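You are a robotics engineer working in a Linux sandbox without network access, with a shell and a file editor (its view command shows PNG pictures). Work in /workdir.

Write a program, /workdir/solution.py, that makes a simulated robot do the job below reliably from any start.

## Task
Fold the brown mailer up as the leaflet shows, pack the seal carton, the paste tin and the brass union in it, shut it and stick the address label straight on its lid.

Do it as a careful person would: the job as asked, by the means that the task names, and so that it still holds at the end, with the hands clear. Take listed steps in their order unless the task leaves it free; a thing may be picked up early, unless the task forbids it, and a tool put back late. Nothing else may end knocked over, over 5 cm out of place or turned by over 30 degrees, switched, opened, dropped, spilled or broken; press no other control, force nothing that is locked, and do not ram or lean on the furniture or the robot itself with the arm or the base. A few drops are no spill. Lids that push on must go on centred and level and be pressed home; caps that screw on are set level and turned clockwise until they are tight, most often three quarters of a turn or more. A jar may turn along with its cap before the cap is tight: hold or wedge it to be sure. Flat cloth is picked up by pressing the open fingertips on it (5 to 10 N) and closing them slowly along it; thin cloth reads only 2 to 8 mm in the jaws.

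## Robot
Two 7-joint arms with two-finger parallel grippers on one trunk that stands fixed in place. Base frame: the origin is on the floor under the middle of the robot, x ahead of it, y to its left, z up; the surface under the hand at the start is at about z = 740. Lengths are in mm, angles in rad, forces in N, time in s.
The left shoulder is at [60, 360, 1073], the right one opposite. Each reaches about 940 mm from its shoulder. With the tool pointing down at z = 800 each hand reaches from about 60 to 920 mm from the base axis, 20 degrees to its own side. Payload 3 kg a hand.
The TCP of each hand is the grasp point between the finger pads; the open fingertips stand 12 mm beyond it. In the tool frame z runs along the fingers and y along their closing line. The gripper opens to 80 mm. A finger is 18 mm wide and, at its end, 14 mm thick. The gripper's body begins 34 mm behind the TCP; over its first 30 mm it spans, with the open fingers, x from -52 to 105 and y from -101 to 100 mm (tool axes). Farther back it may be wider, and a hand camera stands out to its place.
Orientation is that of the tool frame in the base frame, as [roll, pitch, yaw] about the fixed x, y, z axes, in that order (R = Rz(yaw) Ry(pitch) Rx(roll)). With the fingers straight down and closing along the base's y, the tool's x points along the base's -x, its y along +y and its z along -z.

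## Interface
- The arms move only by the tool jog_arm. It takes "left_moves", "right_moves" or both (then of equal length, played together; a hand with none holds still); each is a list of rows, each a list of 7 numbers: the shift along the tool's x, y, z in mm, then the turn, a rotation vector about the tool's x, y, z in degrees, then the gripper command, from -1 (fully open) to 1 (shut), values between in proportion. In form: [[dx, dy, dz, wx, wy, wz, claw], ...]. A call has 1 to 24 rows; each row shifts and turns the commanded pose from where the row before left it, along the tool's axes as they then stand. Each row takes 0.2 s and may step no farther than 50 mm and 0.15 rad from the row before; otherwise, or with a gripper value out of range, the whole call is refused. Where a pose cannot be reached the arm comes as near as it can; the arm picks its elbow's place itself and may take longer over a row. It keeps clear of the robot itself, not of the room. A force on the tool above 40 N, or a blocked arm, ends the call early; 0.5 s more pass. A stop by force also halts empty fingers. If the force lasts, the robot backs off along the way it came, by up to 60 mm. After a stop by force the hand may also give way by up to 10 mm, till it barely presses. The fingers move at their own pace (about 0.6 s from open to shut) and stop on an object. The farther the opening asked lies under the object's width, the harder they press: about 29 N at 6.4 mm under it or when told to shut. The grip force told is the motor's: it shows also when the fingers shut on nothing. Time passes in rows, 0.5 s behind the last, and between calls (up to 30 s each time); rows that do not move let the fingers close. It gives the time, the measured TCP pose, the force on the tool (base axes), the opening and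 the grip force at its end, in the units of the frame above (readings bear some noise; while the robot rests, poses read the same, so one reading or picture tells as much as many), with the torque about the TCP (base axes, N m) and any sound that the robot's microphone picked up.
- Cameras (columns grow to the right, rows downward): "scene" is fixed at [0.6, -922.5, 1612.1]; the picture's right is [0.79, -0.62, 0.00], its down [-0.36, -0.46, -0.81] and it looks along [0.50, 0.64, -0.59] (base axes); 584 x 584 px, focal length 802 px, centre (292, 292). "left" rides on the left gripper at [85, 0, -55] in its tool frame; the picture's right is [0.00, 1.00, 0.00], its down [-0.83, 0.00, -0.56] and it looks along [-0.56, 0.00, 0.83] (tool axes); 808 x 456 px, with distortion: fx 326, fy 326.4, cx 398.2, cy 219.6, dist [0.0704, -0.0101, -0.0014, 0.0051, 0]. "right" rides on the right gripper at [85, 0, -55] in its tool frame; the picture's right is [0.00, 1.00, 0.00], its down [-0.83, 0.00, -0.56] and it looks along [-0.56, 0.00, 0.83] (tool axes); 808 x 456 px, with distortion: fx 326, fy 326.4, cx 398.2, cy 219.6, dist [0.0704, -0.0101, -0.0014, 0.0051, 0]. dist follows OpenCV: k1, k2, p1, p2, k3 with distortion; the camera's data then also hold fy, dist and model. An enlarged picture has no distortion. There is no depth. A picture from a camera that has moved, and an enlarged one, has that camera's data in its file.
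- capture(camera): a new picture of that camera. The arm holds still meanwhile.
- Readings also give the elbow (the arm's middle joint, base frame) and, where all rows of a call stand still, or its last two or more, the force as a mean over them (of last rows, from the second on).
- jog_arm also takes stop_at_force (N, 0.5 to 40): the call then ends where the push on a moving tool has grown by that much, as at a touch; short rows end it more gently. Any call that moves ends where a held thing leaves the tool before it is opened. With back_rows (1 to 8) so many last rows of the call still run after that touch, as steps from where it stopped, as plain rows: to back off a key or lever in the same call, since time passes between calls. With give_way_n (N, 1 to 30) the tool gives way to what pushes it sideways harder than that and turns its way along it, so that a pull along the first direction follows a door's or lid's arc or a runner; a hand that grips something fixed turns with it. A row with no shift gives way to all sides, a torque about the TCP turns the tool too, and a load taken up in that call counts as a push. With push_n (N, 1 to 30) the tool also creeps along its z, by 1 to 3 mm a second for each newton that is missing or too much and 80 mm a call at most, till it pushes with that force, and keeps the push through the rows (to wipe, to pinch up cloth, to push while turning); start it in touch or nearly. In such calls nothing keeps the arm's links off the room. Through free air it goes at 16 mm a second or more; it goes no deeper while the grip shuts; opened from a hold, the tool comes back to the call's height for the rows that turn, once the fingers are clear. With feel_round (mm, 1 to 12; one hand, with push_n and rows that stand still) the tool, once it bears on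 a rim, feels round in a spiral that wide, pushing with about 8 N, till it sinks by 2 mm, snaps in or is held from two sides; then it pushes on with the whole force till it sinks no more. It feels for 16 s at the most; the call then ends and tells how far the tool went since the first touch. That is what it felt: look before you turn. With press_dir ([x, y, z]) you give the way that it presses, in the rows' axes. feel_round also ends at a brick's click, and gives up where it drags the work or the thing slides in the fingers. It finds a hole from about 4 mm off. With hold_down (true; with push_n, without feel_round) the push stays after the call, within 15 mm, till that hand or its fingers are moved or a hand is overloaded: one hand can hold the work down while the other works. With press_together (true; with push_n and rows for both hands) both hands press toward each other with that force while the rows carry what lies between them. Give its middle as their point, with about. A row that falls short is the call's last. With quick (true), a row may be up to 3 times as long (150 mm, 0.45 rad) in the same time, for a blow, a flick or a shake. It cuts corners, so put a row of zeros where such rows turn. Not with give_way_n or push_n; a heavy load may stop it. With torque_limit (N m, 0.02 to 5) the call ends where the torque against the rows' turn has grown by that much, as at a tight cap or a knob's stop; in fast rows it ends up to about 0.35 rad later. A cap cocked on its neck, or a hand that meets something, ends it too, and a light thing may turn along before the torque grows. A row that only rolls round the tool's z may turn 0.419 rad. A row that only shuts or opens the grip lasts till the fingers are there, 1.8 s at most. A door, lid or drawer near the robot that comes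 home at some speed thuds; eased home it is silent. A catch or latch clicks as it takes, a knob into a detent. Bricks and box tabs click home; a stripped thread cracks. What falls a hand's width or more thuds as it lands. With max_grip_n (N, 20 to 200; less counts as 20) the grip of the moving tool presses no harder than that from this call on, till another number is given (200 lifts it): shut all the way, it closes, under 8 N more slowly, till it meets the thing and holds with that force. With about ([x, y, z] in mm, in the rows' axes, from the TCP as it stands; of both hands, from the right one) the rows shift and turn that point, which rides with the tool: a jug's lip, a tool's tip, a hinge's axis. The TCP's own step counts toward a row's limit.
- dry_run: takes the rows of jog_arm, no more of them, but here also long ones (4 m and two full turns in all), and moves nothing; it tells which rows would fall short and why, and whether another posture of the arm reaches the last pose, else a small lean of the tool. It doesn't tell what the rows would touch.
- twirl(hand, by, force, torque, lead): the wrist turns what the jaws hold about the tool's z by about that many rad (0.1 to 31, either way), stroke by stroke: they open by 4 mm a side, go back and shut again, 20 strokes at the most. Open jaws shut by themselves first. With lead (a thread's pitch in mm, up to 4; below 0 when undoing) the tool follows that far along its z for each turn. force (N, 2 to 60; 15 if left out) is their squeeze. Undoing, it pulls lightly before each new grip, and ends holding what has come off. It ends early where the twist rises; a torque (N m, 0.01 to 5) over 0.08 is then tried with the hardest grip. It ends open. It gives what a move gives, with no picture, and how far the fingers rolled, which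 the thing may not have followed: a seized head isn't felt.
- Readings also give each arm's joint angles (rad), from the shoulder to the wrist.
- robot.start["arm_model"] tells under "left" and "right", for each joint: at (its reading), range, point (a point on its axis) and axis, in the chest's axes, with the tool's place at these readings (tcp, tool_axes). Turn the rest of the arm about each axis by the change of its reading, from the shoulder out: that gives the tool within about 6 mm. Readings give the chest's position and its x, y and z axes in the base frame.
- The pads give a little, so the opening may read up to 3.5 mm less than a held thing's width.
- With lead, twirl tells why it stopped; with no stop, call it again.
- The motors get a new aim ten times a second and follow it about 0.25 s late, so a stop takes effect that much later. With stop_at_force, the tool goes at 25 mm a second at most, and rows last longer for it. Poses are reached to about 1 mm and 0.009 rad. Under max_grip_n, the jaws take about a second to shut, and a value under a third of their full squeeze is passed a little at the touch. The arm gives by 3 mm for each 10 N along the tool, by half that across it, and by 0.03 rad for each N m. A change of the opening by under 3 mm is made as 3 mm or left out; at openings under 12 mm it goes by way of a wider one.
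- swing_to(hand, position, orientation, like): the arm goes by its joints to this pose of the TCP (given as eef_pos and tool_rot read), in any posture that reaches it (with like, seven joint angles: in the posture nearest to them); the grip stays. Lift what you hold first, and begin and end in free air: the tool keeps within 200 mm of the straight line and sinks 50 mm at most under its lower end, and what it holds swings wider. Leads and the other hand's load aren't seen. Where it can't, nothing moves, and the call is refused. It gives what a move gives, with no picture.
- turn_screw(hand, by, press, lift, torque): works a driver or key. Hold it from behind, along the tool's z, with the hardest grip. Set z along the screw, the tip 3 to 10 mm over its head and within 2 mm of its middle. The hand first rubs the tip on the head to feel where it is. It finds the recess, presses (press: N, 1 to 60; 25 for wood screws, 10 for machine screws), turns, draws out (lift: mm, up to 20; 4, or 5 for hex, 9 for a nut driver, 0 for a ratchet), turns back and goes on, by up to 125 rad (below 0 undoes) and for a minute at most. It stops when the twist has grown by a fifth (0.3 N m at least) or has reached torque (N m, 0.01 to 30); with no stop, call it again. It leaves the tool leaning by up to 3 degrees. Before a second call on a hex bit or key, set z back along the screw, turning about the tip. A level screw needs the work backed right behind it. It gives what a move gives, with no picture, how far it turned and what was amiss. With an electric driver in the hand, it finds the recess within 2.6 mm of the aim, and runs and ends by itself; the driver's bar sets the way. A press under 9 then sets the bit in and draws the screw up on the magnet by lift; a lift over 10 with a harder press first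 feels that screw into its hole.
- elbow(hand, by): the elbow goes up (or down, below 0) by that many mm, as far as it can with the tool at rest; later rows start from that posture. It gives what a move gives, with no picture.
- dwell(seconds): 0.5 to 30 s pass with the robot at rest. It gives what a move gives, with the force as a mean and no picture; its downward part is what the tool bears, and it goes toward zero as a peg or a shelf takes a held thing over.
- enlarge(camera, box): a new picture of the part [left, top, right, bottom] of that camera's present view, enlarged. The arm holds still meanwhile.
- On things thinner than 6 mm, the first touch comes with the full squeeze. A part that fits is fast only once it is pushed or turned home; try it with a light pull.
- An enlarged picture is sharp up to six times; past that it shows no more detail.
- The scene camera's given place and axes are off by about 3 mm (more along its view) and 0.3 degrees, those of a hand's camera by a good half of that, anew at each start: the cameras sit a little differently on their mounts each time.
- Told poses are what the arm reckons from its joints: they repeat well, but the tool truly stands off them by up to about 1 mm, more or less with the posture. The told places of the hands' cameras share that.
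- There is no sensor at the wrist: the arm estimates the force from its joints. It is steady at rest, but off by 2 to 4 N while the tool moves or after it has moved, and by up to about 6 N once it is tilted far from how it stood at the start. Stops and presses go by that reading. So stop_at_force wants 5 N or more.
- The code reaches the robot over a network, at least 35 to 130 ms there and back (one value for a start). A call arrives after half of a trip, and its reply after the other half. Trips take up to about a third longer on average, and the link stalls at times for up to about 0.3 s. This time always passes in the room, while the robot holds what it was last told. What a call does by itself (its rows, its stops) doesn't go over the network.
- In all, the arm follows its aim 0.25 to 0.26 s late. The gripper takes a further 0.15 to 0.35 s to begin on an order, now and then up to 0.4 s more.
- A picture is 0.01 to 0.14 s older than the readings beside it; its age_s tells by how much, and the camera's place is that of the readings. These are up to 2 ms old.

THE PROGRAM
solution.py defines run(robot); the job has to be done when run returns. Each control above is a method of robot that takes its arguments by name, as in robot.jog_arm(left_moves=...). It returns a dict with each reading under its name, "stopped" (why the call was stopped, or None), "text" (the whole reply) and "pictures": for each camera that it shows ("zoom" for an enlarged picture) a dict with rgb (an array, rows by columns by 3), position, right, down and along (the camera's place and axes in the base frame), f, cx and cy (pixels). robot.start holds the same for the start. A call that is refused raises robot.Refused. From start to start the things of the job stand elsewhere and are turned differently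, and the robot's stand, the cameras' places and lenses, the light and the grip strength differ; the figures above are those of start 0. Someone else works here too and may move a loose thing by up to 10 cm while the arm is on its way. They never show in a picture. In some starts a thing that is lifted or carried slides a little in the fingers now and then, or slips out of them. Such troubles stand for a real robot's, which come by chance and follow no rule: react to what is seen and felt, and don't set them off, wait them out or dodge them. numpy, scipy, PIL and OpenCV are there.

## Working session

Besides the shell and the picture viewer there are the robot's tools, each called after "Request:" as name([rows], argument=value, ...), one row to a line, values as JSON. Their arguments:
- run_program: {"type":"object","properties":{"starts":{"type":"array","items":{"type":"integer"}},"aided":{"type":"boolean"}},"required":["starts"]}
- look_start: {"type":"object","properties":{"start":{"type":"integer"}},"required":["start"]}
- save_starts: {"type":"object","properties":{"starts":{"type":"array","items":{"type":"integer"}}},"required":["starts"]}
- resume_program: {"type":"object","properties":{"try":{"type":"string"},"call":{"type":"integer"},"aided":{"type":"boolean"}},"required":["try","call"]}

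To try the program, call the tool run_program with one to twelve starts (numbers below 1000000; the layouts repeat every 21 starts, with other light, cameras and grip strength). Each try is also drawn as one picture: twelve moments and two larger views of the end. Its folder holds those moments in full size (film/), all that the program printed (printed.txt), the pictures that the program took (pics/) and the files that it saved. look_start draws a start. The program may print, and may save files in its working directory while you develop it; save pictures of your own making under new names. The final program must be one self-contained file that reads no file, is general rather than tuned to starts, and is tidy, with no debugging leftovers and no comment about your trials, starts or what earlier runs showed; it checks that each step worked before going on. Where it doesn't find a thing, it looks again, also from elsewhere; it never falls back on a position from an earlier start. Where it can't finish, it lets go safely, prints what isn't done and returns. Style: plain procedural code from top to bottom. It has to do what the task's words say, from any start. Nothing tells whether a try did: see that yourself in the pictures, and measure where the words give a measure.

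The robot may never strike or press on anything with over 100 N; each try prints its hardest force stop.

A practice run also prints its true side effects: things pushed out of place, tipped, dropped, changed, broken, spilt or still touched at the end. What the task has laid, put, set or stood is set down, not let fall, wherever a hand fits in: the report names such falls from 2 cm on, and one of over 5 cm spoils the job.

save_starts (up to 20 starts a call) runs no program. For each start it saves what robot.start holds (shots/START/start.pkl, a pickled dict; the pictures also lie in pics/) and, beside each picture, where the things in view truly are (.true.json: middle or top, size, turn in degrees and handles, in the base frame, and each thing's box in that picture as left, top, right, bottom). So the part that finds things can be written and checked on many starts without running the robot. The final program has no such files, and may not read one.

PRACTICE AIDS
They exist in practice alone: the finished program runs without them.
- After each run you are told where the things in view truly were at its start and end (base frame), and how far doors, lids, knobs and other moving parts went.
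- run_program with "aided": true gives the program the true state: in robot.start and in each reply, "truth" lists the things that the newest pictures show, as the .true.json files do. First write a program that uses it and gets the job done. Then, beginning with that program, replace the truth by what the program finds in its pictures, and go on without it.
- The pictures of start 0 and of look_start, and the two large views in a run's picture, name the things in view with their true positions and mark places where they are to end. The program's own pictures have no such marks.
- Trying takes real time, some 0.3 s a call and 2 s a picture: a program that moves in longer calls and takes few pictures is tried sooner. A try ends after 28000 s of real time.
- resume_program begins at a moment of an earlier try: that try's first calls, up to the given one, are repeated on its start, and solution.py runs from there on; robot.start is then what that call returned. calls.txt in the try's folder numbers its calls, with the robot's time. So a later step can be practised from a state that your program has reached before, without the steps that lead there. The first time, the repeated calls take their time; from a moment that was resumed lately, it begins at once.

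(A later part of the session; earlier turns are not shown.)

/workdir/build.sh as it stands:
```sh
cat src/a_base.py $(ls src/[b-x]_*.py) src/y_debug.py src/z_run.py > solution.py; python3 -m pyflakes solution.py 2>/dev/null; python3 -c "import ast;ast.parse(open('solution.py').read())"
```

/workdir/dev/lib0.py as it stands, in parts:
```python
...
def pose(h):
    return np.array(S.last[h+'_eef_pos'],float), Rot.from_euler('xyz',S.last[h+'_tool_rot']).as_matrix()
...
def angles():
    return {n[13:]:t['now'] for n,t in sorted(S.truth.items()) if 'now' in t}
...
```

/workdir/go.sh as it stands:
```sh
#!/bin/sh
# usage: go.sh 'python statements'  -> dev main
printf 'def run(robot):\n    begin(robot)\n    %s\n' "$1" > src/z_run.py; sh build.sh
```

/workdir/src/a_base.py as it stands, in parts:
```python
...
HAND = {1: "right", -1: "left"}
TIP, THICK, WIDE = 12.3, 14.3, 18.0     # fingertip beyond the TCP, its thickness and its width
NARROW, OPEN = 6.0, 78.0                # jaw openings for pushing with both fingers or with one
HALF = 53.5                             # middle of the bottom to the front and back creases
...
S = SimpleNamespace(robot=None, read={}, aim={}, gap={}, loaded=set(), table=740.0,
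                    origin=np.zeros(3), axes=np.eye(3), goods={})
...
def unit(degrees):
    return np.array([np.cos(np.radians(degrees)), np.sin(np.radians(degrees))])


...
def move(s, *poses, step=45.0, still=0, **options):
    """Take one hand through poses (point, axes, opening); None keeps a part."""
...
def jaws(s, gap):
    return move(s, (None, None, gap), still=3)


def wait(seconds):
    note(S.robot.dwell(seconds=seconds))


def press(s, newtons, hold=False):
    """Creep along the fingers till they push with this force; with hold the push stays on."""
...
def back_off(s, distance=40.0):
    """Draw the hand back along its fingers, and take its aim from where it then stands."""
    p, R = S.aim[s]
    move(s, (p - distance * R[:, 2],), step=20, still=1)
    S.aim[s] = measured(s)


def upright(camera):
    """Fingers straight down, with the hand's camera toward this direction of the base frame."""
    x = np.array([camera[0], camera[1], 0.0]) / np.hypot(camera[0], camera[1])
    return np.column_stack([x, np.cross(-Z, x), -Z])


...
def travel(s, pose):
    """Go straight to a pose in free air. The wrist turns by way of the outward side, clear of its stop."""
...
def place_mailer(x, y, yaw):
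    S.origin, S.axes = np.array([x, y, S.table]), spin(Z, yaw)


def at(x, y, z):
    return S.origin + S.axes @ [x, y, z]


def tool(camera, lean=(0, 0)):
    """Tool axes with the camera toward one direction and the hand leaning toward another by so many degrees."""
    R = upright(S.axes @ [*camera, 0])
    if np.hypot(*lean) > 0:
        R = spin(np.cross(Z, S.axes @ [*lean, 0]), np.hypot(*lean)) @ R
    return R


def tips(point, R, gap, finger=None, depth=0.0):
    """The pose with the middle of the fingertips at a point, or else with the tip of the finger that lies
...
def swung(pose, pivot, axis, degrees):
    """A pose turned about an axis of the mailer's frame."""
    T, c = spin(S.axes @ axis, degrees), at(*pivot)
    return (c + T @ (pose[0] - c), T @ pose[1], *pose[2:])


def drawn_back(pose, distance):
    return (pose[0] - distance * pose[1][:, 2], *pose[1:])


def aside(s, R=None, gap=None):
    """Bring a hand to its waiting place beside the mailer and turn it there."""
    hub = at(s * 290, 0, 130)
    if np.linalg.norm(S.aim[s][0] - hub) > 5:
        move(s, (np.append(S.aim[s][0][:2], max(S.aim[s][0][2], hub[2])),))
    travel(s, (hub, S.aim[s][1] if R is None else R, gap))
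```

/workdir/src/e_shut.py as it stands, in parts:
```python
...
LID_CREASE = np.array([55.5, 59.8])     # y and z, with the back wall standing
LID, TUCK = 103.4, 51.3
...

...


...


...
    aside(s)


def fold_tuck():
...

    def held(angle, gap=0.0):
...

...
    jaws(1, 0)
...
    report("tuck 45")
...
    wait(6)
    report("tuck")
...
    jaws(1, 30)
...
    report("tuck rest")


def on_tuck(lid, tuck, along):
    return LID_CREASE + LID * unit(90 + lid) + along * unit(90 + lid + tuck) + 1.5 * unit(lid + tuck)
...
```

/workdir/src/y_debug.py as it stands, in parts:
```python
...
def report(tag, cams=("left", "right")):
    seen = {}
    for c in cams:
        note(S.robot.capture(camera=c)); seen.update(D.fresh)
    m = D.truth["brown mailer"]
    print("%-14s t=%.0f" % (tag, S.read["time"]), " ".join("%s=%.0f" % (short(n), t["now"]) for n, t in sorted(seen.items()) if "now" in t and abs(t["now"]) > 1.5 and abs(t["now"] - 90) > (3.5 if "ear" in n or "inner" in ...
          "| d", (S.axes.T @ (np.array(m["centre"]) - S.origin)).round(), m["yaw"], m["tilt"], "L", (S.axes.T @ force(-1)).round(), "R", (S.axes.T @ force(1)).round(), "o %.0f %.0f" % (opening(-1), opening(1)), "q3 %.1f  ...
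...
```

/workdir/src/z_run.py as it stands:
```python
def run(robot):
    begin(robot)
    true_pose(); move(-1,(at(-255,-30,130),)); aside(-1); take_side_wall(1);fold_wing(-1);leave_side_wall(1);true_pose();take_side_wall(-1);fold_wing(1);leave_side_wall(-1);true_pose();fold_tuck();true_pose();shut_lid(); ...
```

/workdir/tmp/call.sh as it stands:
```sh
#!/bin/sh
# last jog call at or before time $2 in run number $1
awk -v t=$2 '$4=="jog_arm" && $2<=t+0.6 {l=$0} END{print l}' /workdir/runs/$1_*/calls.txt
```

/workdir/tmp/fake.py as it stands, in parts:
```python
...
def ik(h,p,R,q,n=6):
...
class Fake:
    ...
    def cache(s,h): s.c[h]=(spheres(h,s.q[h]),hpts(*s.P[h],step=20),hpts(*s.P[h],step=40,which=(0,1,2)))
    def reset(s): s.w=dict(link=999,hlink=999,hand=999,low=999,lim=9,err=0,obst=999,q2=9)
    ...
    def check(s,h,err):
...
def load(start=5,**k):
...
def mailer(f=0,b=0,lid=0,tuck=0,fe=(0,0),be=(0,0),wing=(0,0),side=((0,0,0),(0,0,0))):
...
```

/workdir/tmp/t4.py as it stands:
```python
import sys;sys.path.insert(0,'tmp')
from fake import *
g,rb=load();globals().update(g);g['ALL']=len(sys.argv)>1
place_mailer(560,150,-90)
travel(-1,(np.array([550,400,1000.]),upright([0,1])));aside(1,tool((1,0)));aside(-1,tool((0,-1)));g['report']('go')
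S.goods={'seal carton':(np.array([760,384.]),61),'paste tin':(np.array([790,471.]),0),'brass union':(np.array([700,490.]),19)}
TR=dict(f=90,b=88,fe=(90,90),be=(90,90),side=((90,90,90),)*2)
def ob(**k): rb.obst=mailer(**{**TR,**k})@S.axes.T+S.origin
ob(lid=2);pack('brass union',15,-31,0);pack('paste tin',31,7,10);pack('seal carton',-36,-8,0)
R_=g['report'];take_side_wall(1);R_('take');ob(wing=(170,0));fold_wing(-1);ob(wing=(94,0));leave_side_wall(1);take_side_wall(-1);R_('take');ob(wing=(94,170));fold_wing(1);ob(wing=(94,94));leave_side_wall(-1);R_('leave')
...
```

```bash
cd /workdir
python3 - <<'E'
import re
s=open('src/e_shut.py').read()
i=s.index('def fold_tuck')
s=s[:i]+'''def backstop(s, off=0.0):
    """A fingertip behind the back wall, which keeps the mailer from sliding away."""
    return tips((s * 55, HALF + 10 + off, 45), tool((0, -1), (s * 20, 15)), 60, (-s, 0), THICK / 2)


def set_backstop(s):
    aside(s, backstop(s)[1], 60)
    move(s, (backstop(s, 25)[0] + S.axes @ [s * 90, 0, 20],), backstop(s, 15))
    move(s, backstop(s), step=5)


def leave_backstop(s):
    move(s, backstop(s, 15), (backstop(s, 25)[0] + S.axes @ [s * 90, 0, 20],))
    aside(s)


def fold_tuck():
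    """Take the tuck flap by its faces and roll it forward."""
    crease = (-25, LID_CREASE[0] - 2, LID_CREASE[1] + LID + 0.5)

    def held(angle, gap=0.0):
        return swung((at(*crease) + 36 * Z, tool((1, 0)), gap), crease, X, angle)

    aside(1, tool((1, 0)), 60)
    move(1, (at(200, 30, 250),), drawn_back(held(0, 60), 45))
    move(1, held(0, 60), step=12)
    jaws(1, 0)
    move(1, *[held(a) for a in range(5, 46, 5)])
    report("tuck 45")
    move(1, *[held(a) for a in range(50, 89, 4)])
    wait(6)
    report("tuck")
    move(1, *[held(a) for a in range(80, 47, -8)])
    jaws(1, 30)
    back_off(1, 45)
    move(1, (S.aim[1][0] + 50 * Z,))
    report("tuck rest")


def on_tuck(lid, tuck, along):
    return LID_CREASE + LID * unit(90 + lid) + along * unit(90 + lid + tuck) + 1.5 * unit(lid + tuck)


def guiding(lid, tuck):
    """The pose in which a fingertip on the tuck flap holds the lid and the flap at these angles."""
    y, z = on_tuck(lid, tuck, 38)
    z = max(z, on_tuck(lid, tuck, TUCK)[1])
    return tips((-30, y, z), tool((1, 0), (12, -max(0, 0.6 * (lid + tuck - 110)))), 30, (0, 1), THICK)


def shut_lid():
    start = guiding(0, 48)
    move(1, (start[0] + 40 * Z, *start[1:]))
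    move(1, start, guiding(12, 50), guiding(25, 53), step=5)
    report("25")
    for lid, tuck in ((36, 62), (43, 75), (48, 90), (52, 102), (54, 110), (60, 110), (66, 108)):
        move(1, guiding(lid, tuck), step=4)
        report("%d %d" % (lid, tuck))
    move(1, (S.aim[1][0] + S.axes @ [0, -15, 0],), step=5)
    report("free")
    move(1, (S.aim[1][0] + 70 * Z,))
    top = tips((0, -36, 125), tool((1, 0)), NARROW)
    move(1, top, step=15)
    move(1, (top[0] - 55 * Z,), step=5)
    report("lid low")
    press(1, 12)
    wait(10)
    report("lid pressed")
    back_off(1, 60)
    report("lid rest")
'''
open('src/e_shut.py','w').write(s)
s=open('tmp/t4.py').read()
i=s.index("ob(wing=(94,94),lid=-5")
s=s[:i]+"ob(wing=(94,94));set_backstop(-1);R_('stop');ob(wing=(94,94),lid=0,tuck=80);fold_tuck();ob(wing=(94,94),lid=60,tuck=105);shut_lid();leave_backstop(-1);R_('end')\n"
open('tmp/t4.py','w').write(s)
E
python3 tmp/t4.py all | tail -18
```

```text
leave            {'link': 243, 'hlink': 234, 'low': 77, 'lim': 0.22, 'err': 0, 'obst': 12, 'q2': 0.08} []
stop             {'link': 292, 'hlink': 251, 'low': 35, 'lim': 0.49, 'err': 0, 'obst': -1, 'q2': 0.22} ['obst']
tuck 45          {'link': -26, 'hlink': -50, 'hand': 11, 'low': 121, 'lim': 0.74, 'err': 0, 'obst': 31, 'q2': 0.28} ['link', 'hlink']
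tuck             {'link': 4, 'hlink': -17, 'hand': 34, 'low': 67, 'lim': 0.89, 'err': 0, 'obst': 8, 'q2': 0.64} ['hlink']
tuck rest        {'link': -1, 'hlink': -17, 'hand': 34, 'low': 75, 'lim': 0.94, 'err': 0, 'obst': 18, 'q2': 0.45} ['hlink']
25               {'link': -1, 'hlink': -20, 'hand': 45, 'low': 204, 'lim': 1.09, 'err': 0, 'obst': 90, 'q2': 0.46} ['hlink']
36 62            {'link': 1, 'hlink': 1, 'hand': 44, 'low': 178, 'lim': 1.14, 'err': 0, 'obst': 66, 'q2': 0.58} ['hlink']
43 75            {'link': 9, 'hlink': 11, 'hand': 49, 'low': 154, 'lim': 1.07, 'err': 0, 'obst': 47, 'q2': 0.59} ['hlink']
48 90            {'link': 26, 'hlink': 25, 'hand': 55, 'low': 123, 'lim': 0.86, 'err': 0, 'obst': 33, 'q2': 0.6} []
52 102           {'link': 51, 'hlink': 44, 'hand': 64, 'low': 99, 'lim': 0.75, 'err': 0, 'obst': 25, 'q2': 0.62} []
54 110           {'link': 71, 'hlink': 61, 'hand': 67, 'low': 85, 'lim': 0.71, 'err': 0, 'obst': 20, 'q2': 0.68} []
60 110           {'link': 82, 'hlink': 70, 'hand': 68, 'low': 70, 'lim': 0.72, 'err': 0, 'obst': 15, 'q2': 0.72} []
66 108           {'link': 95, 'hlink': 82, 'hand': 67, 'low': 57, 'lim': 0.83, 'err': 0, 'obst': 10, 'q2': 0.73} []
free             {'link': 106, 'hlink': 93, 'hand': 68, 'low': 57, 'lim': 0.95, 'err': 0, 'obst': 13, 'q2': 0.72} []
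lid low          {'link': -4, 'hlink': 13, 'hand': -3, 'low': 99, 'lim': 0.96, 'err': 0, 'obst': 2, 'q2': 0.57} ['hlink', 'hand', 'obst']
lid pressed      {'lim': 9.0, 'err': 0, 'q2': 9.0} []
lid rest         {'link': -5, 'hlink': 16, 'hand': 3, 'low': 136, 'lim': 1.0, 'err': 0, 'obst': 22, 'q2': 0.66} ['hand']
end              {'link': 0, 'hlink': 16, 'hand': 27, 'low': 35, 'lim': 0.93, 'err': 0, 'obst': 27, 'q2': 0.36} []
```

```bash
cd /workdir && cat > tmp/t5.py <<'E'
import sys,itertools;sys.path.insert(0,'tmp')
from fake import *
g,rb=load();globals().update(g)
place_mailer(560,150,-90)
TR=dict(f=90,b=88,fe=(90,90),be=(90,90),side=((90,90,90),)*2,wing=(94,94))
O=[mailer(**TR,lid=l,tuck=t)@S.axes.T+S.origin for l,t in((0,50),(30,60),(60,105),(90,90))];O=np.vstack(O)
def put(s,pose):
    h=HAND[s];q=rb.q[h]
    for _ in range(12): q,e=ik(h,pose[0],pose[1],q)
    rb.q[h]=q;rb.P[h]=[pose[0],pose[1],pose[2]];rb.cache(h);return e
travel(-1,(np.array([550,400,1000.]),upright([0,1])));aside(1,tool((1,0)));aside(-1,tool((0,-1)));q0=dict(rb.q)
for xf,lx,ly,gap in itertools.product((55,40,25),(20,28,35),(15,25),(40,60)):
    rb.q=dict(q0);P=tips((-xf,HALF+10,47),tool((0,-1),(-lx,ly)),gap,(1,0),THICK/2);e=put(-1,P);rb.obst=O;rb.reset();rb.check('left',e);a=dict(rb.w);rb.obst=None
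    if a['obst']<1 or a['low']<5 or e>2: continue
    out=[]
    for x,l in((-25,12),(-25,25),(0,25),(20,20)):
        w=[]
        for y,z in((54,190),(17,195),(-40,160)):
            e2=put(1,tips((x,y,z),tool((1,0),(l,0)),30));rb.reset();rb.check('right',e2);w.append((rb.w['link'],rb.w['hlink']))
        out.append(np.round(np.array(w)[:,1]).astype(int).tolist()+[int(np.min(np.array(w)[:,0]))])
    print(xf,lx,ly,gap,{k:round(float(a[k]),1) for k in('obst','low','lim')},out)
E
python3 tmp/t5.py
```

```text
55 20 25 40 {'obst': 7.3, 'low': 35.2, 'lim': 1.0} [[-29, -2, 9, 2], [-15, 7, 31, 27], [7, 23, 53, 51], [20, 34, 64, 60]]
55 20 25 60 {'obst': 7.3, 'low': 31.9, 'lim': 1.0} [[-23, 4, 16, 10], [-9, 11, 37, 36], [14, 29, 59, 60], [27, 40, 71, 68]]
55 28 25 40 {'obst': 7.1, 'low': 16.9, 'lim': 1.0} [[-6, 19, 34, 26], [7, 28, 52, 52], [30, 46, 74, 76], [44, 58, 86, 85]]
55 28 25 60 {'obst': 7.1, 'low': 12.4, 'lim': 1.0} [[1, 23, 40, 34], [14, 33, 57, 61], [37, 52, 79, 85], [51, 64, 92, 94]]
40 20 25 60 {'obst': 6.3, 'low': 31.9, 'lim': 1.0} [[-35, -8, 4, -1], [-21, 3, 25, 24], [1, 18, 47, 47], [14, 29, 58, 56]]
40 28 25 40 {'obst': 5.6, 'low': 16.9, 'lim': 1.0} [[-18, 7, 21, 14], [-5, 18, 40, 40], [17, 35, 62, 63], [30, 46, 74, 72]]
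40 28 25 60 {'obst': 5.6, 'low': 12.4, 'lim': 1.0} [[-12, 14, 27, 22], [0, 22, 45, 49], [24, 40, 67, 72], [37, 52, 79, 81]]
25 28 25 60 {'obst': 4.0, 'low': 12.4, 'lim': 1.0} [[-24, 0, 14, 9], [-12, 13, 33, 36], [10, 29, 54, 59], [24, 40, 66, 68]]
```

```bash
cd /workdir && python3 - <<'E'
s=open('src/e_shut.py').read()
s=s.replace("tips((s * 55, HALF + 10 + off, 45), tool((0, -1), (s * 20, 15)), 60","tips((s * 45, HALF + 10 + off, 48), tool((0, -1), (s * 28, 25)), 60")
s=s.replace("crease = (-25, LID","crease = (-5, LID").replace("+ 36 * Z, tool((1, 0)), gap), crease","+ 36 * Z, tool((1, 0), (25, 0)), gap), crease")
s=s.replace("move(1, (at(200, 30, 250),), drawn_back(held(0, 60), 45))","move(1, (at(200, 45, 250),), drawn_back(held(0, 60), 45))")
s=s.replace("return tips((-30, y, z), tool((1, 0), (12, -max(0, 0.6 * (lid + tuck - 110)))), 30, (0, 1), THICK)",
 "lean = np.interp(lid + tuck, [110, 170], [25, 8]), np.interp(lid + tuck, [110, 170], [0, -36])\n    return tips((-15, y, z + 1.5), tool((1, 0), lean), 30, (0, 1), THICK)")
s=s.replace("    top = tips((0, -36","    leave_backstop(-1)\n    top = tips((0, -36")
open('src/e_shut.py','w').write(s)
s=open('tmp/t4.py').read().replace("shut_lid();leave_backstop(-1);","shut_lid();");open('tmp/t4.py','w').write(s)
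E
python3 tmp/t4.py all | tail -17; ./go.sh 'true_pose();set_backstop(-1);fold_tuck();shut_lid();true_pose()'
```

```text
stop             {'link': 326, 'hlink': 276, 'low': 13, 'lim': 0.5, 'err': 0, 'obst': 6, 'q2': 0.22} []
tuck 45          {'link': 66, 'hlink': 19, 'hand': 28, 'low': 121, 'lim': 0.29, 'err': 0, 'obst': 20, 'q2': 0.3} []
tuck             {'link': 99, 'hlink': 46, 'hand': 49, 'low': 15, 'lim': 0.0, 'err': 74, 'obst': 8, 'q2': 0.74} ['lim', 'err']
tuck rest        {'link': 97, 'hlink': 45, 'hand': 52, 'low': 40, 'lim': 0.0, 'err': 53, 'obst': 13, 'q2': 0.47} ['lim', 'err']
25               {'link': 67, 'hlink': 35, 'hand': 69, 'low': 178, 'lim': 0.47, 'err': 0, 'obst': 69, 'q2': 0.38} []
36 62            {'link': 78, 'hlink': 62, 'hand': 70, 'low': 152, 'lim': 0.93, 'err': 0, 'obst': 52, 'q2': 0.53} []
43 75            {'link': 87, 'hlink': 79, 'hand': 70, 'low': 132, 'lim': 0.82, 'err': 0, 'obst': 42, 'q2': 0.55} []
48 90            {'link': 96, 'hlink': 90, 'hand': 71, 'low': 117, 'lim': 0.69, 'err': 0, 'obst': 32, 'q2': 0.57} []
52 102           {'link': 109, 'hlink': 99, 'hand': 78, 'low': 100, 'lim': 0.66, 'err': 0, 'obst': 25, 'q2': 0.6} []
54 110           {'link': 121, 'hlink': 106, 'hand': 83, 'low': 87, 'lim': 0.66, 'err': 0, 'obst': 23, 'q2': 0.68} []
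60 110           {'link': 127, 'hlink': 109, 'hand': 81, 'low': 73, 'lim': 0.67, 'err': 0, 'obst': 18, 'q2': 0.73} []
66 108           {'link': 136, 'hlink': 118, 'hand': 80, 'low': 63, 'lim': 0.74, 'err': 0, 'obst': 11, 'q2': 0.74} []
free             {'link': 143, 'hlink': 122, 'hand': 81, 'low': 63, 'lim': 0.84, 'err': 0, 'obst': 14, 'q2': 0.69} []
lid low          {'link': 138, 'hlink': 99, 'hand': 94, 'low': 13, 'lim': 0.92, 'err': 0, 'obst': 2, 'q2': 0.48} ['obst']
lid pressed      {'lim': 9.0, 'err': 0, 'q2': 9.0} []
lid rest         {'link': 201, 'hlink': 177, 'hand': 166, 'low': 136, 'lim': 1.0, 'err': 0, 'obst': 22, 'q2': 0.66} []
end              {'lim': 9.0, 'err': 0, 'q2': 9.0} []
```

Request:
resume_program(try="044_start5", call=480, aided=true)

```text
start 5: the program ran to its end; ended at 740 s after 69 calls; force stops 0; side effects: spk seals was dropped, not set down; seal carton was let fall 10 cm into its place; picture: runs/045_start5/film.png
truly, at the start (base frame, mm): brown mailer middle [568.0, 37.0, 741.0], turned -88.0 degrees; seal carton middle [861.0, 227.0, 748.0], turned 61.0 degrees; brown mailer inside top [572.0, 37.0, 743.0], turned -88.0 degrees; paste tin middle [662.0, 410.0, 748.0], turned -124.0 degrees; brass union middle [528.0, 280.0, 748.0], turned 19.0 degrees; address label middle [795.0, -230.0, 815.0], turned -116.0 degrees; brown mailer right inner wall middle [574.0, -150.0, 741.0], turned to 0.0 degrees (shut 90.0, open 0.0); brown mailer right wall top middle [573.0, -118.0, 741.0], turned to 0.0 degrees (shut 90.0, open 0.0); brown mailer right back ear middle [653.0, -74.0, 741.0], turned to 0.0 degrees (shut 90.0, open 0.0); brown mailer right outer wall middle [572.0, -86.0, 741.0], turned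 to -0.0 degrees (shut 90.0, open 0.0); brown mailer left inner wall middle [561.0, 223.0, 741.0], turned to 0.0 degrees (shut 90.0, open 0.0); brown mailer left wall top middle [563.0, 192.0, 741.0], turned to 0.0 degrees (shut 90.0, open 0.0); brown mailer right lid wing middle [735.0, -61.0, 741.0], turned to 0.0 degrees (shut 90.0, open 0.0); brown mailer left front ear middle [483.0, 147.0, 741.0], turned to -0.0 degrees (shut 90.0, open 0.0); label feeder middle [836.0, -250.0, 777.0], turned -116.0 degrees; brown mailer left outer wall middle [564.0, 159.0, 741.0], turned to -0.0 degrees (shut 90.0, open 0.0)
truly, at the end (base frame, mm): brown mailer middle [633.0, 155.0, 741.0], turned -87.0 degrees; seal carton middle [626.0, 189.0, 751.0], turned -5.0 degrees; brown mailer inside top [637.0, 156.0, 743.0], turned -87.0 degrees; paste tin middle [637.0, 114.0, 752.0], turned -129.0 degrees; brass union middle [596.0, 134.0, 751.0], turned 86.0 degrees; address label middle [795.0, -230.0, 815.0], turned -116.0 degrees; brown mailer tuck flap middle [594.0, 154.0, 875.0], turned to 59.9 degrees (shut 90.0, open 0.0); brown mailer front wall middle [580.0, 153.0, 770.0], turned to 90.6 degrees (shut 90.0, open 0.0); brown mailer lid middle [652.0, 156.0, 839.0], turned to 38.7 degrees (shut 90.0, open 0.0); brown mailer left lid wing middle [632.0, 236.0, 826.0], turned to 94.7 degrees (shut 90.0, open 0.0); brown mailer right lid wing middle [639.0, 77.0, 826.0], turned to 98.1 degrees (shut 90.0, open 0.0); brown mailer left wall top middle [629.0, 245.0, 800.0], turned to 86.8 degrees (shut 90.0, open 0.0); brown mailer right wall top middle [637.0, 65.0, 800.0], turned to 87.3 degrees (shut 90.0, open 0.0); brown mailer left inner wall middle [629.0, 242.0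, 771.0], turned to 92.5 degrees (shut 90.0, open 0.0); brown mailer right inner wall middle [637.0, 69.0, 771.0], turned to 92.0 degrees (shut 90.0, open 0.0); brown mailer left outer wall middle [629.0, 249.0, 771.0], turned to 89.5 degrees (shut 90.0, open 0.0)
truly, parts that move: brown mailer right inner wall turns from 90 (shut) to 0 (open) degrees: 0 at the start, 0 to 93.2 on the way, 92 at the end; brown mailer right wall top turns from 90 (shut) to 0 (open) degrees: 0 at the start, 0 to 89.1 on the way, 87.3 at the end; brown mailer right back ear turns from 90 (shut) to 0 (open) degrees: 0 at the start, 0 to 0 on the way, 0 at the end; brown mailer right outer wall turns from 90 (shut) to 0 (open) degrees: -0 at the start, -0 to 90.5 on the way, 89.5 at the end; brown mailer left inner wall turns from 90 (shut) to 0 (open) degrees: 0 at the start, 0 to 92.7 on the way, 92.5 at the end; brown mailer left wall top turns from 90 (shut) to 0 (open) degrees: 0 at the start, 0 to 88 on the way, 86.8 at the end; brown mailer right lid wing turns from 90 (shut) to 0 (open) degrees: 0 at the start, 0 to 165.8 on the way, 98.1 at the end; brown mailer left front ear turns from 90 (shut) to 0 (open) degrees: -0 at the start, -0 to 89.5 on the way, 89.5 at the end
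pose [564.7 152.7] -91.5
tuck 45        t=677 b=89 f=90 Lwing=95 lid=2 Rwing=98 tuck flap=43 | d [2. 0. 2.] -91.0 1 L [1. 3. 2.] R [ 0. -1.  6.] o 60 3 q3 -0.4 -0.6
tuck           t=687 b=89 Lwing=95 lid=2 Rwing=98 tuck flap=86 | d [ 1. -1.  3.] -91.0 1 L [1. 1. 1.] R [-5. -2.  4.] o 60 3 q3 -0.4 -1.2
tuck rest      t=694 b=89 f=90 Lwing=95 lid=6 Rwing=98 tuck flap=48 | d [ 1. -2.  1.] -92.0 0 L [-0. -0.  1.] R [-1.  2.  0.] o 60 30 q3 -0.4 -0.9
25             t=701 b=91 f=90 Lwing=95 lid=19 Rwing=98 tuck flap=64 | d [ 1. -2.  3.] -92.0 2 L [ 1. -1.  0.] R [ 2.  2. -0.] o 60 30 q3 -0.4 0.4
36 62          t=703 b=91 f=90 Lwing=95 lid=33 Rwing=98 tuck flap=70 | d [ 1. -3.  1.] -92.0 0 L [ 1. -1.  0.] R [3. 1. 1.] o 60 30 q3 -0.4 0.4
43 75          t=705 b=91 f=90 Lwing=95 lid=42 Rwing=98 tuck flap=80 | d [ 2. -1.  1.] -92.0 0 L [ 1. -0.  0.] R [ 3. -1.  3.] o 60 30 q3 -0.4 0.3
48 90          t=707 b=91 f=90 Lwing=95 lid=48 Rwing=98 tuck flap=88 | d [-0.  3.  1.] -89.0 0 L [-0.  1.  0.] R [ 1. -3.  2.] o 60 30 q3 -0.4 -0.1
52 102         t=709 b=91 f=90 Lwing=95 lid=53 Rwing=98 tuck flap=96 | d [-5.  7.  1.] -85.0 0 L [0. 1. 0.] R [0. 0. 3.] o 60 30 q3 -0.4 -0.4
54 110         t=711 b=91 f=90 Lwing=95 lid=54 Rwing=98 tuck flap=104 | d [-5.  8.  1.] -84.0 0 L [0. 3. 0.] R [ 2. -4.  3.] o 60 30 q3 -0.4 -0.6
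60 110         t=712 b=91 f=90 Lwing=95 lid=60 Rwing=98 tuck flap=104 | d [-6.  8.  1.] -83.0 0 L [0. 3. 0.] R [ 0. -2.  6.] o 60 30 q3 -0.4 -0.7
66 108         t=714 b=91 f=91 Lwing=95 lid=60 Rwing=98 tuck flap=105 | d [-6.  8.  1.] -83.0 0 L [1. 3. 0.] R [-1. -2.  7.] o 60 30 q3 -0.4 -0.7
free           t=715 b=91 f=91 Lwing=95 lid=61 Rwing=98 tuck flap=89 | d [-6.  7.  1.] -83.0 0 L [1. 1. 0.] R [-4.  0.  4.] o 60 30 q3 -0.4 -0.7
lid low        t=725 b=90 f=91 Lwing=95 lid=57 Rwing=98 tuck flap=67 | d [-3. 61.  1.] -86.0 0 L [1. 0. 1.] R [1. 0. 2.] o 60 6 q3 -0.6 -0.2
lid pressed    t=738 b=91 f=91 Lwing=95 lid=66 Rwing=98 tuck flap=60 | d [-4. 68.  1.] -87.0 0 L [1. 0. 1.] R [1. 1. 2.] o 60 6 q3 -0.6 -0.2
lid rest       t=739 b=91 f=91 Lwing=95 lid=39 Rwing=98 tuck flap=60 | d [-4. 68.  1.] -87.0 0 L [2. 0. 1.] R [0. 2. 1.] o 60 6 q3 -0.6 -0.2
pose [633.2 155.4] -87.4
```

```bash
cd /workdir && python3 - <<'E'
s=open('src/e_shut.py').read()
s=s.replace("tips((s * 45, HALF + 10 + off, 48)","tips((s * 37, HALF + 10 + off, 48)")
s=s.replace("crease = (-5, LID","crease = (3, LID")
s=s.replace("np.interp(lid + tuck, [110, 170], [25, 8])","np.interp(lid + tuck, [90, 160], [32, 5])").replace("tips((-15, y, z + 1.5)","tips((-41, y, z + 3)")
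s=s.replace("(52, 102), (54, 110), (60, 110), (66, 108))","(51, 103), (53, 113), (60, 114), (67, 112))")
open('src/e_shut.py','w').write(s)
E
python3 tmp/t4.py all | tail -17 | head -8; ./go.sh 'true_pose();set_backstop(-1);fold_tuck();shut_lid();true_pose()'
```

```text
stop             {'link': 320, 'hlink': 269, 'low': 13, 'lim': 0.5, 'err': 0, 'obst': 5, 'q2': 0.22} []
tuck 45          {'link': 67, 'hlink': 19, 'hand': 28, 'low': 121, 'lim': 0.27, 'err': 0, 'obst': 20, 'q2': 0.3} []
tuck             {'link': 100, 'hlink': 46, 'hand': 49, 'low': 15, 'lim': 0.0, 'err': 80, 'obst': 8, 'q2': 0.72} ['lim', 'err']
tuck rest        {'link': 97, 'hlink': 45, 'hand': 52, 'low': 40, 'lim': 0.0, 'err': 58, 'obst': 13, 'q2': 0.45} ['lim', 'err']
25               {'link': 49, 'hlink': 8, 'hand': 58, 'low': 164, 'lim': 0.42, 'err': 0, 'obst': 50, 'q2': 0.39} ['hlink']
36 62            {'link': 61, 'hlink': 41, 'hand': 60, 'low': 145, 'lim': 0.88, 'err': 0, 'obst': 40, 'q2': 0.59} []
43 75            {'link': 66, 'hlink': 57, 'hand': 59, 'low': 137, 'lim': 0.88, 'err': 0, 'obst': 41, 'q2': 0.6} []
48 90            {'link': 70, 'hlink': 63, 'hand': 60, 'low': 125, 'lim': 0.83, 'err': 0, 'obst': 35, 'q2': 0.6} []
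```

Request:
resume_program(try="044_start5", call=480, aided=true)

```text
start 5: the program crashed; ended at 697 s after 24 calls; force stops 0; side effects: spk seals was dropped, not set down; seal carton was let fall 10 cm into its place; picture: runs/046_start5/film.png
truly, at the start (base frame, mm): brown mailer middle [568.0, 37.0, 741.0], turned -88.0 degrees; seal carton middle [861.0, 227.0, 748.0], turned 61.0 degrees; brown mailer inside top [572.0, 37.0, 743.0], turned -88.0 degrees; paste tin middle [662.0, 410.0, 748.0], turned -124.0 degrees; brass union middle [528.0, 280.0, 748.0], turned 19.0 degrees; address label middle [795.0, -230.0, 815.0], turned -116.0 degrees; brown mailer right inner wall middle [574.0, -150.0, 741.0], turned to 0.0 degrees (shut 90.0, open 0.0); brown mailer right wall top middle [573.0, -118.0, 741.0], turned to 0.0 degrees (shut 90.0, open 0.0); brown mailer right back ear middle [653.0, -74.0, 741.0], turned to 0.0 degrees (shut 90.0, open 0.0); brown mailer right outer wall middle [572.0, -86.0, 741.0], turned to -0.0 degrees (shut 90.0, open 0.0); brown mailer left inner wall middle [561.0, 223.0, 741.0], turned to 0.0 degrees (shut 90.0, open 0.0); brown mailer left wall top middle [563.0, 192.0, 741.0], turned to 0.0 degrees (shut 90.0, open 0.0); brown mailer right lid wing middle [735.0, -61.0, 741.0], turned to 0.0 degrees (shut 90.0, open 0.0); brown mailer left front ear middle [483.0, 147.0, 741.0], turned to -0.0 degrees (shut 90.0, open 0.0); label feeder middle [836.0, -250.0, 777.0], turned -116.0 degrees; brown mailer left outer wall middle [564.0, 159.0, 741.0], turned to -0.0 degrees (shut 90.0, open 0.0)
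truly, at the end (base frame, mm): brown mailer middle [562.0, 152.0, 741.0], turned -92.0 degrees; seal carton middle [561.0, 184.0, 751.0], turned -6.0 degrees; brown mailer inside top [566.0, 152.0, 743.0], turned -92.0 degrees; paste tin middle [572.0, 115.0, 752.0], turned -130.0 degrees; brass union middle [534.0, 135.0, 751.0], turned 85.0 degrees; brown mailer left back ear middle [595.0, 241.0, 769.0], turned to 89.5 degrees (shut 90.0, open 0.0); brown mailer left inner wall middle [565.0, 239.0, 771.0], turned to 92.4 degrees (shut 90.0, open 0.0); brown mailer left outer wall middle [565.0, 246.0, 771.0], turned to 89.5 degrees (shut 90.0, open 0.0); brown mailer left wall top middle [565.0, 242.0, 800.0], turned to 86.9 degrees (shut 90.0, open 0.0); brown mailer back wall middle [616.0, 151.0, 771.0], turned to 89.2 degrees (shut 90.0, open 0.0); brown mailer left lid wing middle [594.0, 232.0, 850.0], turned to 94.9 degrees (shut 90.0, open 0.0); brown mailer tuck flap middle [588.0, 151.0, 918.0], turned to 47.7 degrees (shut 90.0, open 0.0); brown mailer left front ear middle [535.0, 243.0, 769.0], turned to 89.5 degrees (shut 90.0, open 0.0); brown mailer lid middle [612.0, 151.0, 851.0], turned to 5.7 degrees (shut 90.0, open 0.0); brown mailer front wall middle [509.0, 154.0, 770.0], turned to 90.1 degrees (shut 90.0, open 0.0); brown mailer right lid wing middle [589.0, 72.0, 850.0], turned to 98.3 degrees (shut 90.0, open 0.0)
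truly, parts that move: brown mailer right inner wall turns from 90 (shut) to 0 (open) degrees: 0 at the start, 0 to 92 on the way, 92 at the end; brown mailer right wall top turns from 90 (shut) to 0 (open) degrees: 0 at the start, 0 to 87.3 on the way, 87.3 at the end; brown mailer right back ear turns from 90 (shut) to 0 (open) degrees: 0 at the start, 0 to 89.5 on the way, 89.5 at the end; brown mailer right outer wall turns from 90 (shut) to 0 (open) degrees: -0 at the start, -0 to 89.5 on the way, 89.5 at the end; brown mailer left inner wall turns from 90 (shut) to 0 (open) degrees: 0 at the start, 0 to 92.6 on the way, 92.4 at the end; brown mailer left wall top turns from 90 (shut) to 0 (open) degrees: 0 at the start, 0 to 87.7 on the way, 86.9 at the end; brown mailer right lid wing turns from 90 (shut) to 0 (open) degrees: 0 at the start, 0 to 98.3 on the way, 98.3 at the end; brown mailer left front ear turns from 90 (shut) to 0 (open) degrees: -0 at the start, -0 to 89.5 on the way, 89.5 at the end
pose [564.7 152.7] -91.5
tuck 45        t=677 b=89 f=90 Lwing=95 lid=2 Rwing=98 tuck flap=42 | d [2. 0. 2.] -91.0 0 L [0. 4. 0.] R [-1. -1.  2.] o 60 3 q3 -0.4 -0.6
tuck           t=687 b=89 Lwing=95 lid=2 Rwing=98 tuck flap=86 | d [ 1. -1.  2.] -91.0 1 L [ 1.  2. -0.] R [-4. -1.  2.] o 60 3 q3 -0.4 -1.2
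tuck rest      t=693 b=89 f=90 Lwing=95 lid=6 Rwing=98 tuck flap=48 | d [ 1. -3.  1.] -92.0 0 L [1. 0. 1.] R [-2.  3.  1.] o 60 30 q3 -0.4 -1.0
  !! right t=697  err [ 3.9 -0.4  0.7] ['an: row 7 (row 7: the arm would meet the other arm; short by 5.0 mm and 0.07 rad)'] [ 0.2  0.6  0.7  1.8 -0.   0.5 -0.8]
Traceback (most recent call last):
  File "solution.py", line 658, in run
    true_pose();set_backstop(-1);fold_tuck();shut_lid();true_pose()
                                             ~~~~~~~~^^
  File "solution.py", line 575, in shut_lid
    move(1, (start[0] + 40 * Z, *start[1:]))
    ~~~~^^^^^^^^^^^^^^^^^^^^^^^^^^^^^^^^^^^^
  File "solution.py", line 91, in move
    raise Stopped(reply["stopped"] or "the %s hand did not reach its pose" % HAND[s])
<run_path>.Stopped: the right hand did not reach its pose
```

```bash
cd /workdir && python3 - <<'E'
s=open('src/e_shut.py').read()
s=s.replace("def backstop(s, off=0.0):","def backstop(s, off=0.0, x=60):").replace("tips((s * 37, HALF + 10 + off, 48)","tips((s * x, HALF + 9 + off, 48)")
s=s.replace("crease = (3, LID","crease = (-5, LID")
s=s.replace("move(1, (start[0] + 40 * Z, *start[1:]))","move(1, (start[0] + S.axes @ [40, 0, 30], *start[1:]), (start[0] + 12 * Z,))")
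s=s.replace("""    report("25")
    for lid, tuck in ((36, 62), ""","""    move(1, guiding(36, 62), step=4)
    move(-1, backstop(-1, 4, 50), backstop(-1, 4, 37), backstop(-1, 0, 37), step=6)
    report("36")
    for lid, tuck in (""")
open('src/e_shut.py','w').write(s)
E
python3 tmp/t4.py all | tail -16 | head -8; ./go.sh 'true_pose();set_backstop(-1);fold_tuck();shut_lid();true_pose()'
```

```text
stop             {'link': 339, 'hlink': 289, 'low': 13, 'lim': 0.5, 'err': 0, 'obst': 7, 'q2': 0.22} []
tuck 45          {'link': 79, 'hlink': 32, 'hand': 42, 'low': 121, 'lim': 0.29, 'err': 0, 'obst': 20, 'q2': 0.3} []
tuck             {'link': 111, 'hlink': 59, 'hand': 53, 'low': 15, 'lim': 0.0, 'err': 74, 'obst': 8, 'q2': 0.74} ['lim', 'err']
tuck rest        {'link': 108, 'hlink': 58, 'hand': 55, 'low': 40, 'lim': 0.0, 'err': 53, 'obst': 13, 'q2': 0.47} ['lim', 'err']
36               {'link': 65, 'hlink': 29, 'hand': 59, 'low': 13, 'lim': 0.41, 'err': 0, 'obst': 15, 'q2': 0.38} []
43 75            {'link': 65, 'hlink': 57, 'hand': 59, 'low': 137, 'lim': 0.88, 'err': 0, 'obst': 41, 'q2': 0.6} []
48 90            {'link': 69, 'hlink': 62, 'hand': 59, 'low': 125, 'lim': 0.83, 'err': 0, 'obst': 35, 'q2': 0.6} []
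51 103           {'link': 83, 'hlink': 72, 'hand': 52, 'low': 105, 'lim': 0.84, 'err': 0, 'obst': 30, 'q2': 0.64} []
```

Request:
resume_program(try="044_start5", call=480, aided=true)

```text
start 5: the program ran to its end; ended at 739 s after 68 calls; force stops 0; side effects: spk seals was dropped, not set down; seal carton was let fall 10 cm into its place; picture: runs/047_start5/film.png
truly, at the start (base frame, mm): brown mailer middle [568.0, 37.0, 741.0], turned -88.0 degrees; seal carton middle [861.0, 227.0, 748.0], turned 61.0 degrees; brown mailer inside top [572.0, 37.0, 743.0], turned -88.0 degrees; paste tin middle [662.0, 410.0, 748.0], turned -124.0 degrees; brass union middle [528.0, 280.0, 748.0], turned 19.0 degrees; address label middle [795.0, -230.0, 815.0], turned -116.0 degrees; brown mailer right inner wall middle [574.0, -150.0, 741.0], turned to 0.0 degrees (shut 90.0, open 0.0); brown mailer right wall top middle [573.0, -118.0, 741.0], turned to 0.0 degrees (shut 90.0, open 0.0); brown mailer right back ear middle [653.0, -74.0, 741.0], turned to 0.0 degrees (shut 90.0, open 0.0); brown mailer right outer wall middle [572.0, -86.0, 741.0], turned to -0.0 degrees (shut 90.0, open 0.0); brown mailer left inner wall middle [561.0, 223.0, 741.0], turned to 0.0 degrees (shut 90.0, open 0.0); brown mailer left wall top middle [563.0, 192.0, 741.0], turned to 0.0 degrees (shut 90.0, open 0.0); brown mailer right lid wing middle [735.0, -61.0, 741.0], turned to 0.0 degrees (shut 90.0, open 0.0); brown mailer left front ear middle [483.0, 147.0, 741.0], turned to -0.0 degrees (shut 90.0, open 0.0); label feeder middle [836.0, -250.0, 777.0], turned -116.0 degrees; brown mailer left outer wall middle [564.0, 159.0, 741.0], turned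 to -0.0 degrees (shut 90.0, open 0.0)
truly, at the end (base frame, mm): brown mailer middle [626.0, 142.0, 741.0], turned -93.0 degrees; seal carton middle [622.0, 177.0, 751.0], turned -8.0 degrees; brown mailer inside top [630.0, 142.0, 743.0], turned -93.0 degrees; paste tin middle [629.0, 101.0, 752.0], turned -133.0 degrees; brass union middle [588.0, 126.0, 751.0], turned 84.0 degrees; address label middle [795.0, -230.0, 815.0], turned -116.0 degrees; brown mailer tuck flap middle [585.0, 144.0, 869.0], turned to 65.9 degrees (shut 90.0, open 0.0); brown mailer front wall middle [572.0, 144.0, 770.0], turned to 89.5 degrees (shut 90.0, open 0.0); brown mailer lid middle [644.0, 141.0, 838.0], turned to 40.3 degrees (shut 90.0, open 0.0); brown mailer left lid wing middle [632.0, 222.0, 825.0], turned to 94.7 degrees (shut 90.0, open 0.0); brown mailer right lid wing middle [624.0, 63.0, 825.0], turned to 98.1 degrees (shut 90.0, open 0.0); brown mailer left wall top middle [630.0, 232.0, 800.0], turned to 86.8 degrees (shut 90.0, open 0.0); brown mailer right wall top middle [622.0, 52.0, 800.0], turned to 87.3 degrees (shut 90.0, open 0.0); brown mailer left inner wall middle [630.0, 228.0, 771.0], turned to 92.4 degrees (shut 90.0, open 0.0); brown mailer left outer wall middle [631.0, 235.0, 771.0], turned to 89.5 degrees (shut 90.0, open 0.0); brown mailer right inner wall middle [622.0, 56.0, 771.0], turned to 92.0 degrees (shut 90.0, open 0.0)
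truly, parts that move: brown mailer right inner wall turns from 90 (shut) to 0 (open) degrees: 0 at the start, 0 to 92 on the way, 92 at the end; brown mailer right wall top turns from 90 (shut) to 0 (open) degrees: 0 at the start, 0 to 87.3 on the way, 87.3 at the end; brown mailer right back ear turns from 90 (shut) to 0 (open) degrees: 0 at the start, 0 to 89.5 on the way, 89.5 at the end; brown mailer right outer wall turns from 90 (shut) to 0 (open) degrees: -0 at the start, -0 to 89.5 on the way, 89.5 at the end; brown mailer left inner wall turns from 90 (shut) to 0 (open) degrees: 0 at the start, 0 to 92.6 on the way, 92.4 at the end; brown mailer left wall top turns from 90 (shut) to 0 (open) degrees: 0 at the start, 0 to 87.7 on the way, 86.8 at the end; brown mailer right lid wing turns from 90 (shut) to 0 (open) degrees: 0 at the start, 0 to 98.3 on the way, 98.1 at the end; brown mailer left front ear turns from 90 (shut) to 0 (open) degrees: -0 at the start, -0 to 89.5 on the way, 89.5 at the end
pose [564.7 152.7] -91.5
tuck 45        t=677 b=89 f=90 Lwing=95 lid=2 Rwing=98 tuck flap=43 | d [ 2. -2.  3.] -91.0 1 L [2. 3. 0.] R [0. 1. 2.] o 60 3 q3 -0.4 -0.6
tuck           t=686 b=89 Lwing=95 lid=2 Rwing=98 tuck flap=86 | d [ 1. -3.  4.] -91.0 2 L [1. 2. 0.] R [-6. -1. -0.] o 60 3 q3 -0.4 -1.2
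tuck rest      t=692 b=89 f=90 Lwing=95 lid=5 Rwing=98 tuck flap=48 | d [ 1. -4.  1.] -92.0 0 L [ 1. -1. -0.] R [-3.  1.  0.] o 60 30 q3 -0.4 -0.9
36             t=702 b=91 f=90 Lwing=95 lid=31 Rwing=98 tuck flap=74 | d [-0. -6.  1.] -92.0 0 L [2. 0. 1.] R [1. 0. 1.] o 60 30 q3 -0.4 0.6
43 75          t=704 b=91 f=90 Lwing=95 lid=40 Rwing=98 tuck flap=80 | d [ 1. -3.  1.] -93.0 0 L [1. 1. 1.] R [3. 0. 2.] o 60 30 q3 -0.4 0.4
48 90          t=706 b=91 f=90 Lwing=95 lid=46 Rwing=98 tuck flap=92 | d [ 2. -1.  1.] -93.0 0 L [2. 2. 0.] R [ 2. -2.  2.] o 60 30 q3 -0.4 -0.0
51 103         t=708 b=91 f=90 Lwing=95 lid=48 Rwing=98 tuck flap=104 | d [ 2. -1.  1.] -93.0 0 L [2. 3. 1.] R [-1. -1.  3.] o 60 30 q3 -0.4 -0.3
53 113         t=710 b=91 f=90 Lwing=95 lid=50 Rwing=98 tuck flap=115 | d [ 1. -1.  1.] -93.0 0 L [1. 3. 1.] R [-1. -3.  4.] o 60 30 q3 -0.4 -0.5
60 114         t=711 b=91 f=90 Lwing=95 lid=57 Rwing=98 tuck flap=116 | d [ 1. -1.  1.] -92.0 0 L [0. 3. 0.] R [-3. -3.  5.] o 60 30 q3 -0.4 -0.5
67 112         t=713 b=91 f=90 Lwing=95 lid=63 Rwing=98 tuck flap=116 | d [ 1. -1.  1.] -92.0 0 L [0. 3. 0.] R [-0. -1.  9.] o 60 30 q3 -0.4 -0.5
free           t=714 b=91 f=89 Lwing=95 lid=60 Rwing=98 tuck flap=99 | d [ 1. -1.  1.] -92.0 0 L [ 1.  0. -0.] R [-1.  2.  3.] o 60 30 q3 -0.4 -0.6
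lid low        t=725 b=90 f=90 Lwing=95 lid=58 Rwing=98 tuck flap=67 | d [10. 59.  1.] -93.0 0 L [ 0. -1. -0.] R [ 3. -1. -0.] o 60 6 q3 -0.6 0.0
lid pressed    t=737 b=91 f=90 Lwing=95 lid=68 Rwing=98 tuck flap=66 | d [10. 65.  1.] -94.0 0 L [ 0. -1. -0.] R [ 2. -1.  3.] o 60 6 q3 -0.6 0.0
lid rest       t=739 b=91 f=90 Lwing=95 lid=40 Rwing=98 tuck flap=66 | d [ 9. 62.  1.] -93.0 0 L [ 1. -1. -1.] R [ 1.  2. -1.] o 60 6 q3 -0.6 0.0
pose [626.3 141.7] -92.8
```

```bash
cd /workdir && python3 - <<'E'
s=open('src/e_shut.py').read()
s=s.replace("""    y, z = on_tuck(lid, tuck, 38)
    z = max(z, on_tuck(lid, tuck, TUCK)[1])
""","""    y, z = on_tuck(lid, tuck, 23)
    z += THICK * max(0, np.tan(np.radians(90 - min(lid + tuck, 90))))
""")
s=s.replace("np.interp(lid + tuck, [110, 170], [0, -36])","np.interp(lid + tuck, [110, 170], [0, -27])")
s=s.replace("(51, 103), (53, 113), (60, 114), (67, 112))","(51, 103), (54, 112), (62, 113), (69, 110), (75, 105))")
s=s.replace("""    move(1, (S.aim[1][0] + S.axes @ [0, -15, 0],), step=5)
    report("free")
    move(1, (S.aim[1][0] + 70 * Z,))
    leave_backstop(-1)
    top = tips((0, -36, 125), tool((1, 0)), NARROW)
    move(1, top, step=15)
    move(1, (top[0] - 55 * Z,), step=5)
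""","""    wait(3)
    move(1, (S.aim[1][0] + S.axes @ [0, -22, 2],), step=5)
    report("free")
    top = tips((-10, -42, 120), tool((1, 0), (10, 0)), 30, (0, 1), THICK / 2)
    move(1, (S.aim[1][0] + 55 * Z,), top)
    report("above")
    move(1, (top[0] - 50 * Z,), step=6)
""")
s=s.replace("""    report("lid rest")""","""    leave_backstop(-1)\n    report("lid rest")""")
open('src/e_shut.py','w').write(s)
E
python3 tmp/t4.py all | tail -14; ./go.sh 'true_pose();shut_lid();true_pose()'; tmp/call.sh 047 692; grep -n "69[0-3]\.. s" runs/047_start5/calls.txt
```

```text
36               {'link': 56, 'hlink': 30, 'hand': 50, 'low': 13, 'lim': 0.41, 'err': 0, 'obst': 15, 'q2': 0.39} []
43 75            {'link': 54, 'hlink': 48, 'hand': 51, 'low': 145, 'lim': 0.92, 'err': 0, 'obst': 35, 'q2': 0.61} []
48 90            {'link': 56, 'hlink': 49, 'hand': 53, 'low': 141, 'lim': 0.92, 'err': 0, 'obst': 40, 'q2': 0.61} []
51 103           {'link': 65, 'hlink': 56, 'hand': 52, 'low': 127, 'lim': 0.94, 'err': 0, 'obst': 38, 'q2': 0.63} []
54 112           {'link': 72, 'hlink': 60, 'hand': 51, 'low': 115, 'lim': 0.98, 'err': 0, 'obst': 34, 'q2': 0.65} []
62 113           {'link': 81, 'hlink': 67, 'hand': 46, 'low': 99, 'lim': 0.99, 'err': 0, 'obst': 24, 'q2': 0.68} []
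69 110           {'link': 90, 'hlink': 78, 'hand': 43, 'low': 88, 'lim': 0.99, 'err': 0, 'obst': 16, 'q2': 0.7} []
75 105           {'link': 97, 'hlink': 86, 'hand': 41, 'low': 77, 'lim': 0.98, 'err': 0, 'obst': 8, 'q2': 0.72} []
free             {'link': 104, 'hlink': 89, 'hand': 42, 'low': 78, 'lim': 0.98, 'err': 0, 'obst': 10, 'q2': 0.7} []
above            {'link': 52, 'hlink': 53, 'hand': 50, 'low': 122, 'lim': 1.02, 'err': 0, 'obst': 44, 'q2': 0.59} []
lid low          {'link': 53, 'hlink': 55, 'hand': 30, 'low': 112, 'lim': 1.03, 'err': 0, 'obst': -2, 'q2': 0.63} ['obst']
lid pressed      {'lim': 9.0, 'err': 0, 'q2': 9.0} []
lid rest         {'link': 59, 'hlink': 59, 'hand': 35, 'low': 13, 'lim': 0.93, 'err': 0, 'obst': 17, 'q2': 0.48} []
end              {'lim': 9.0, 'err': 0, 'q2': 9.0} []
501 692.1 s jog_arm
500:500 691.1 s jog_arm
501:501 692.1 s jog_arm
502:502 692.2 s capture
503:503 692.3 s capture
```

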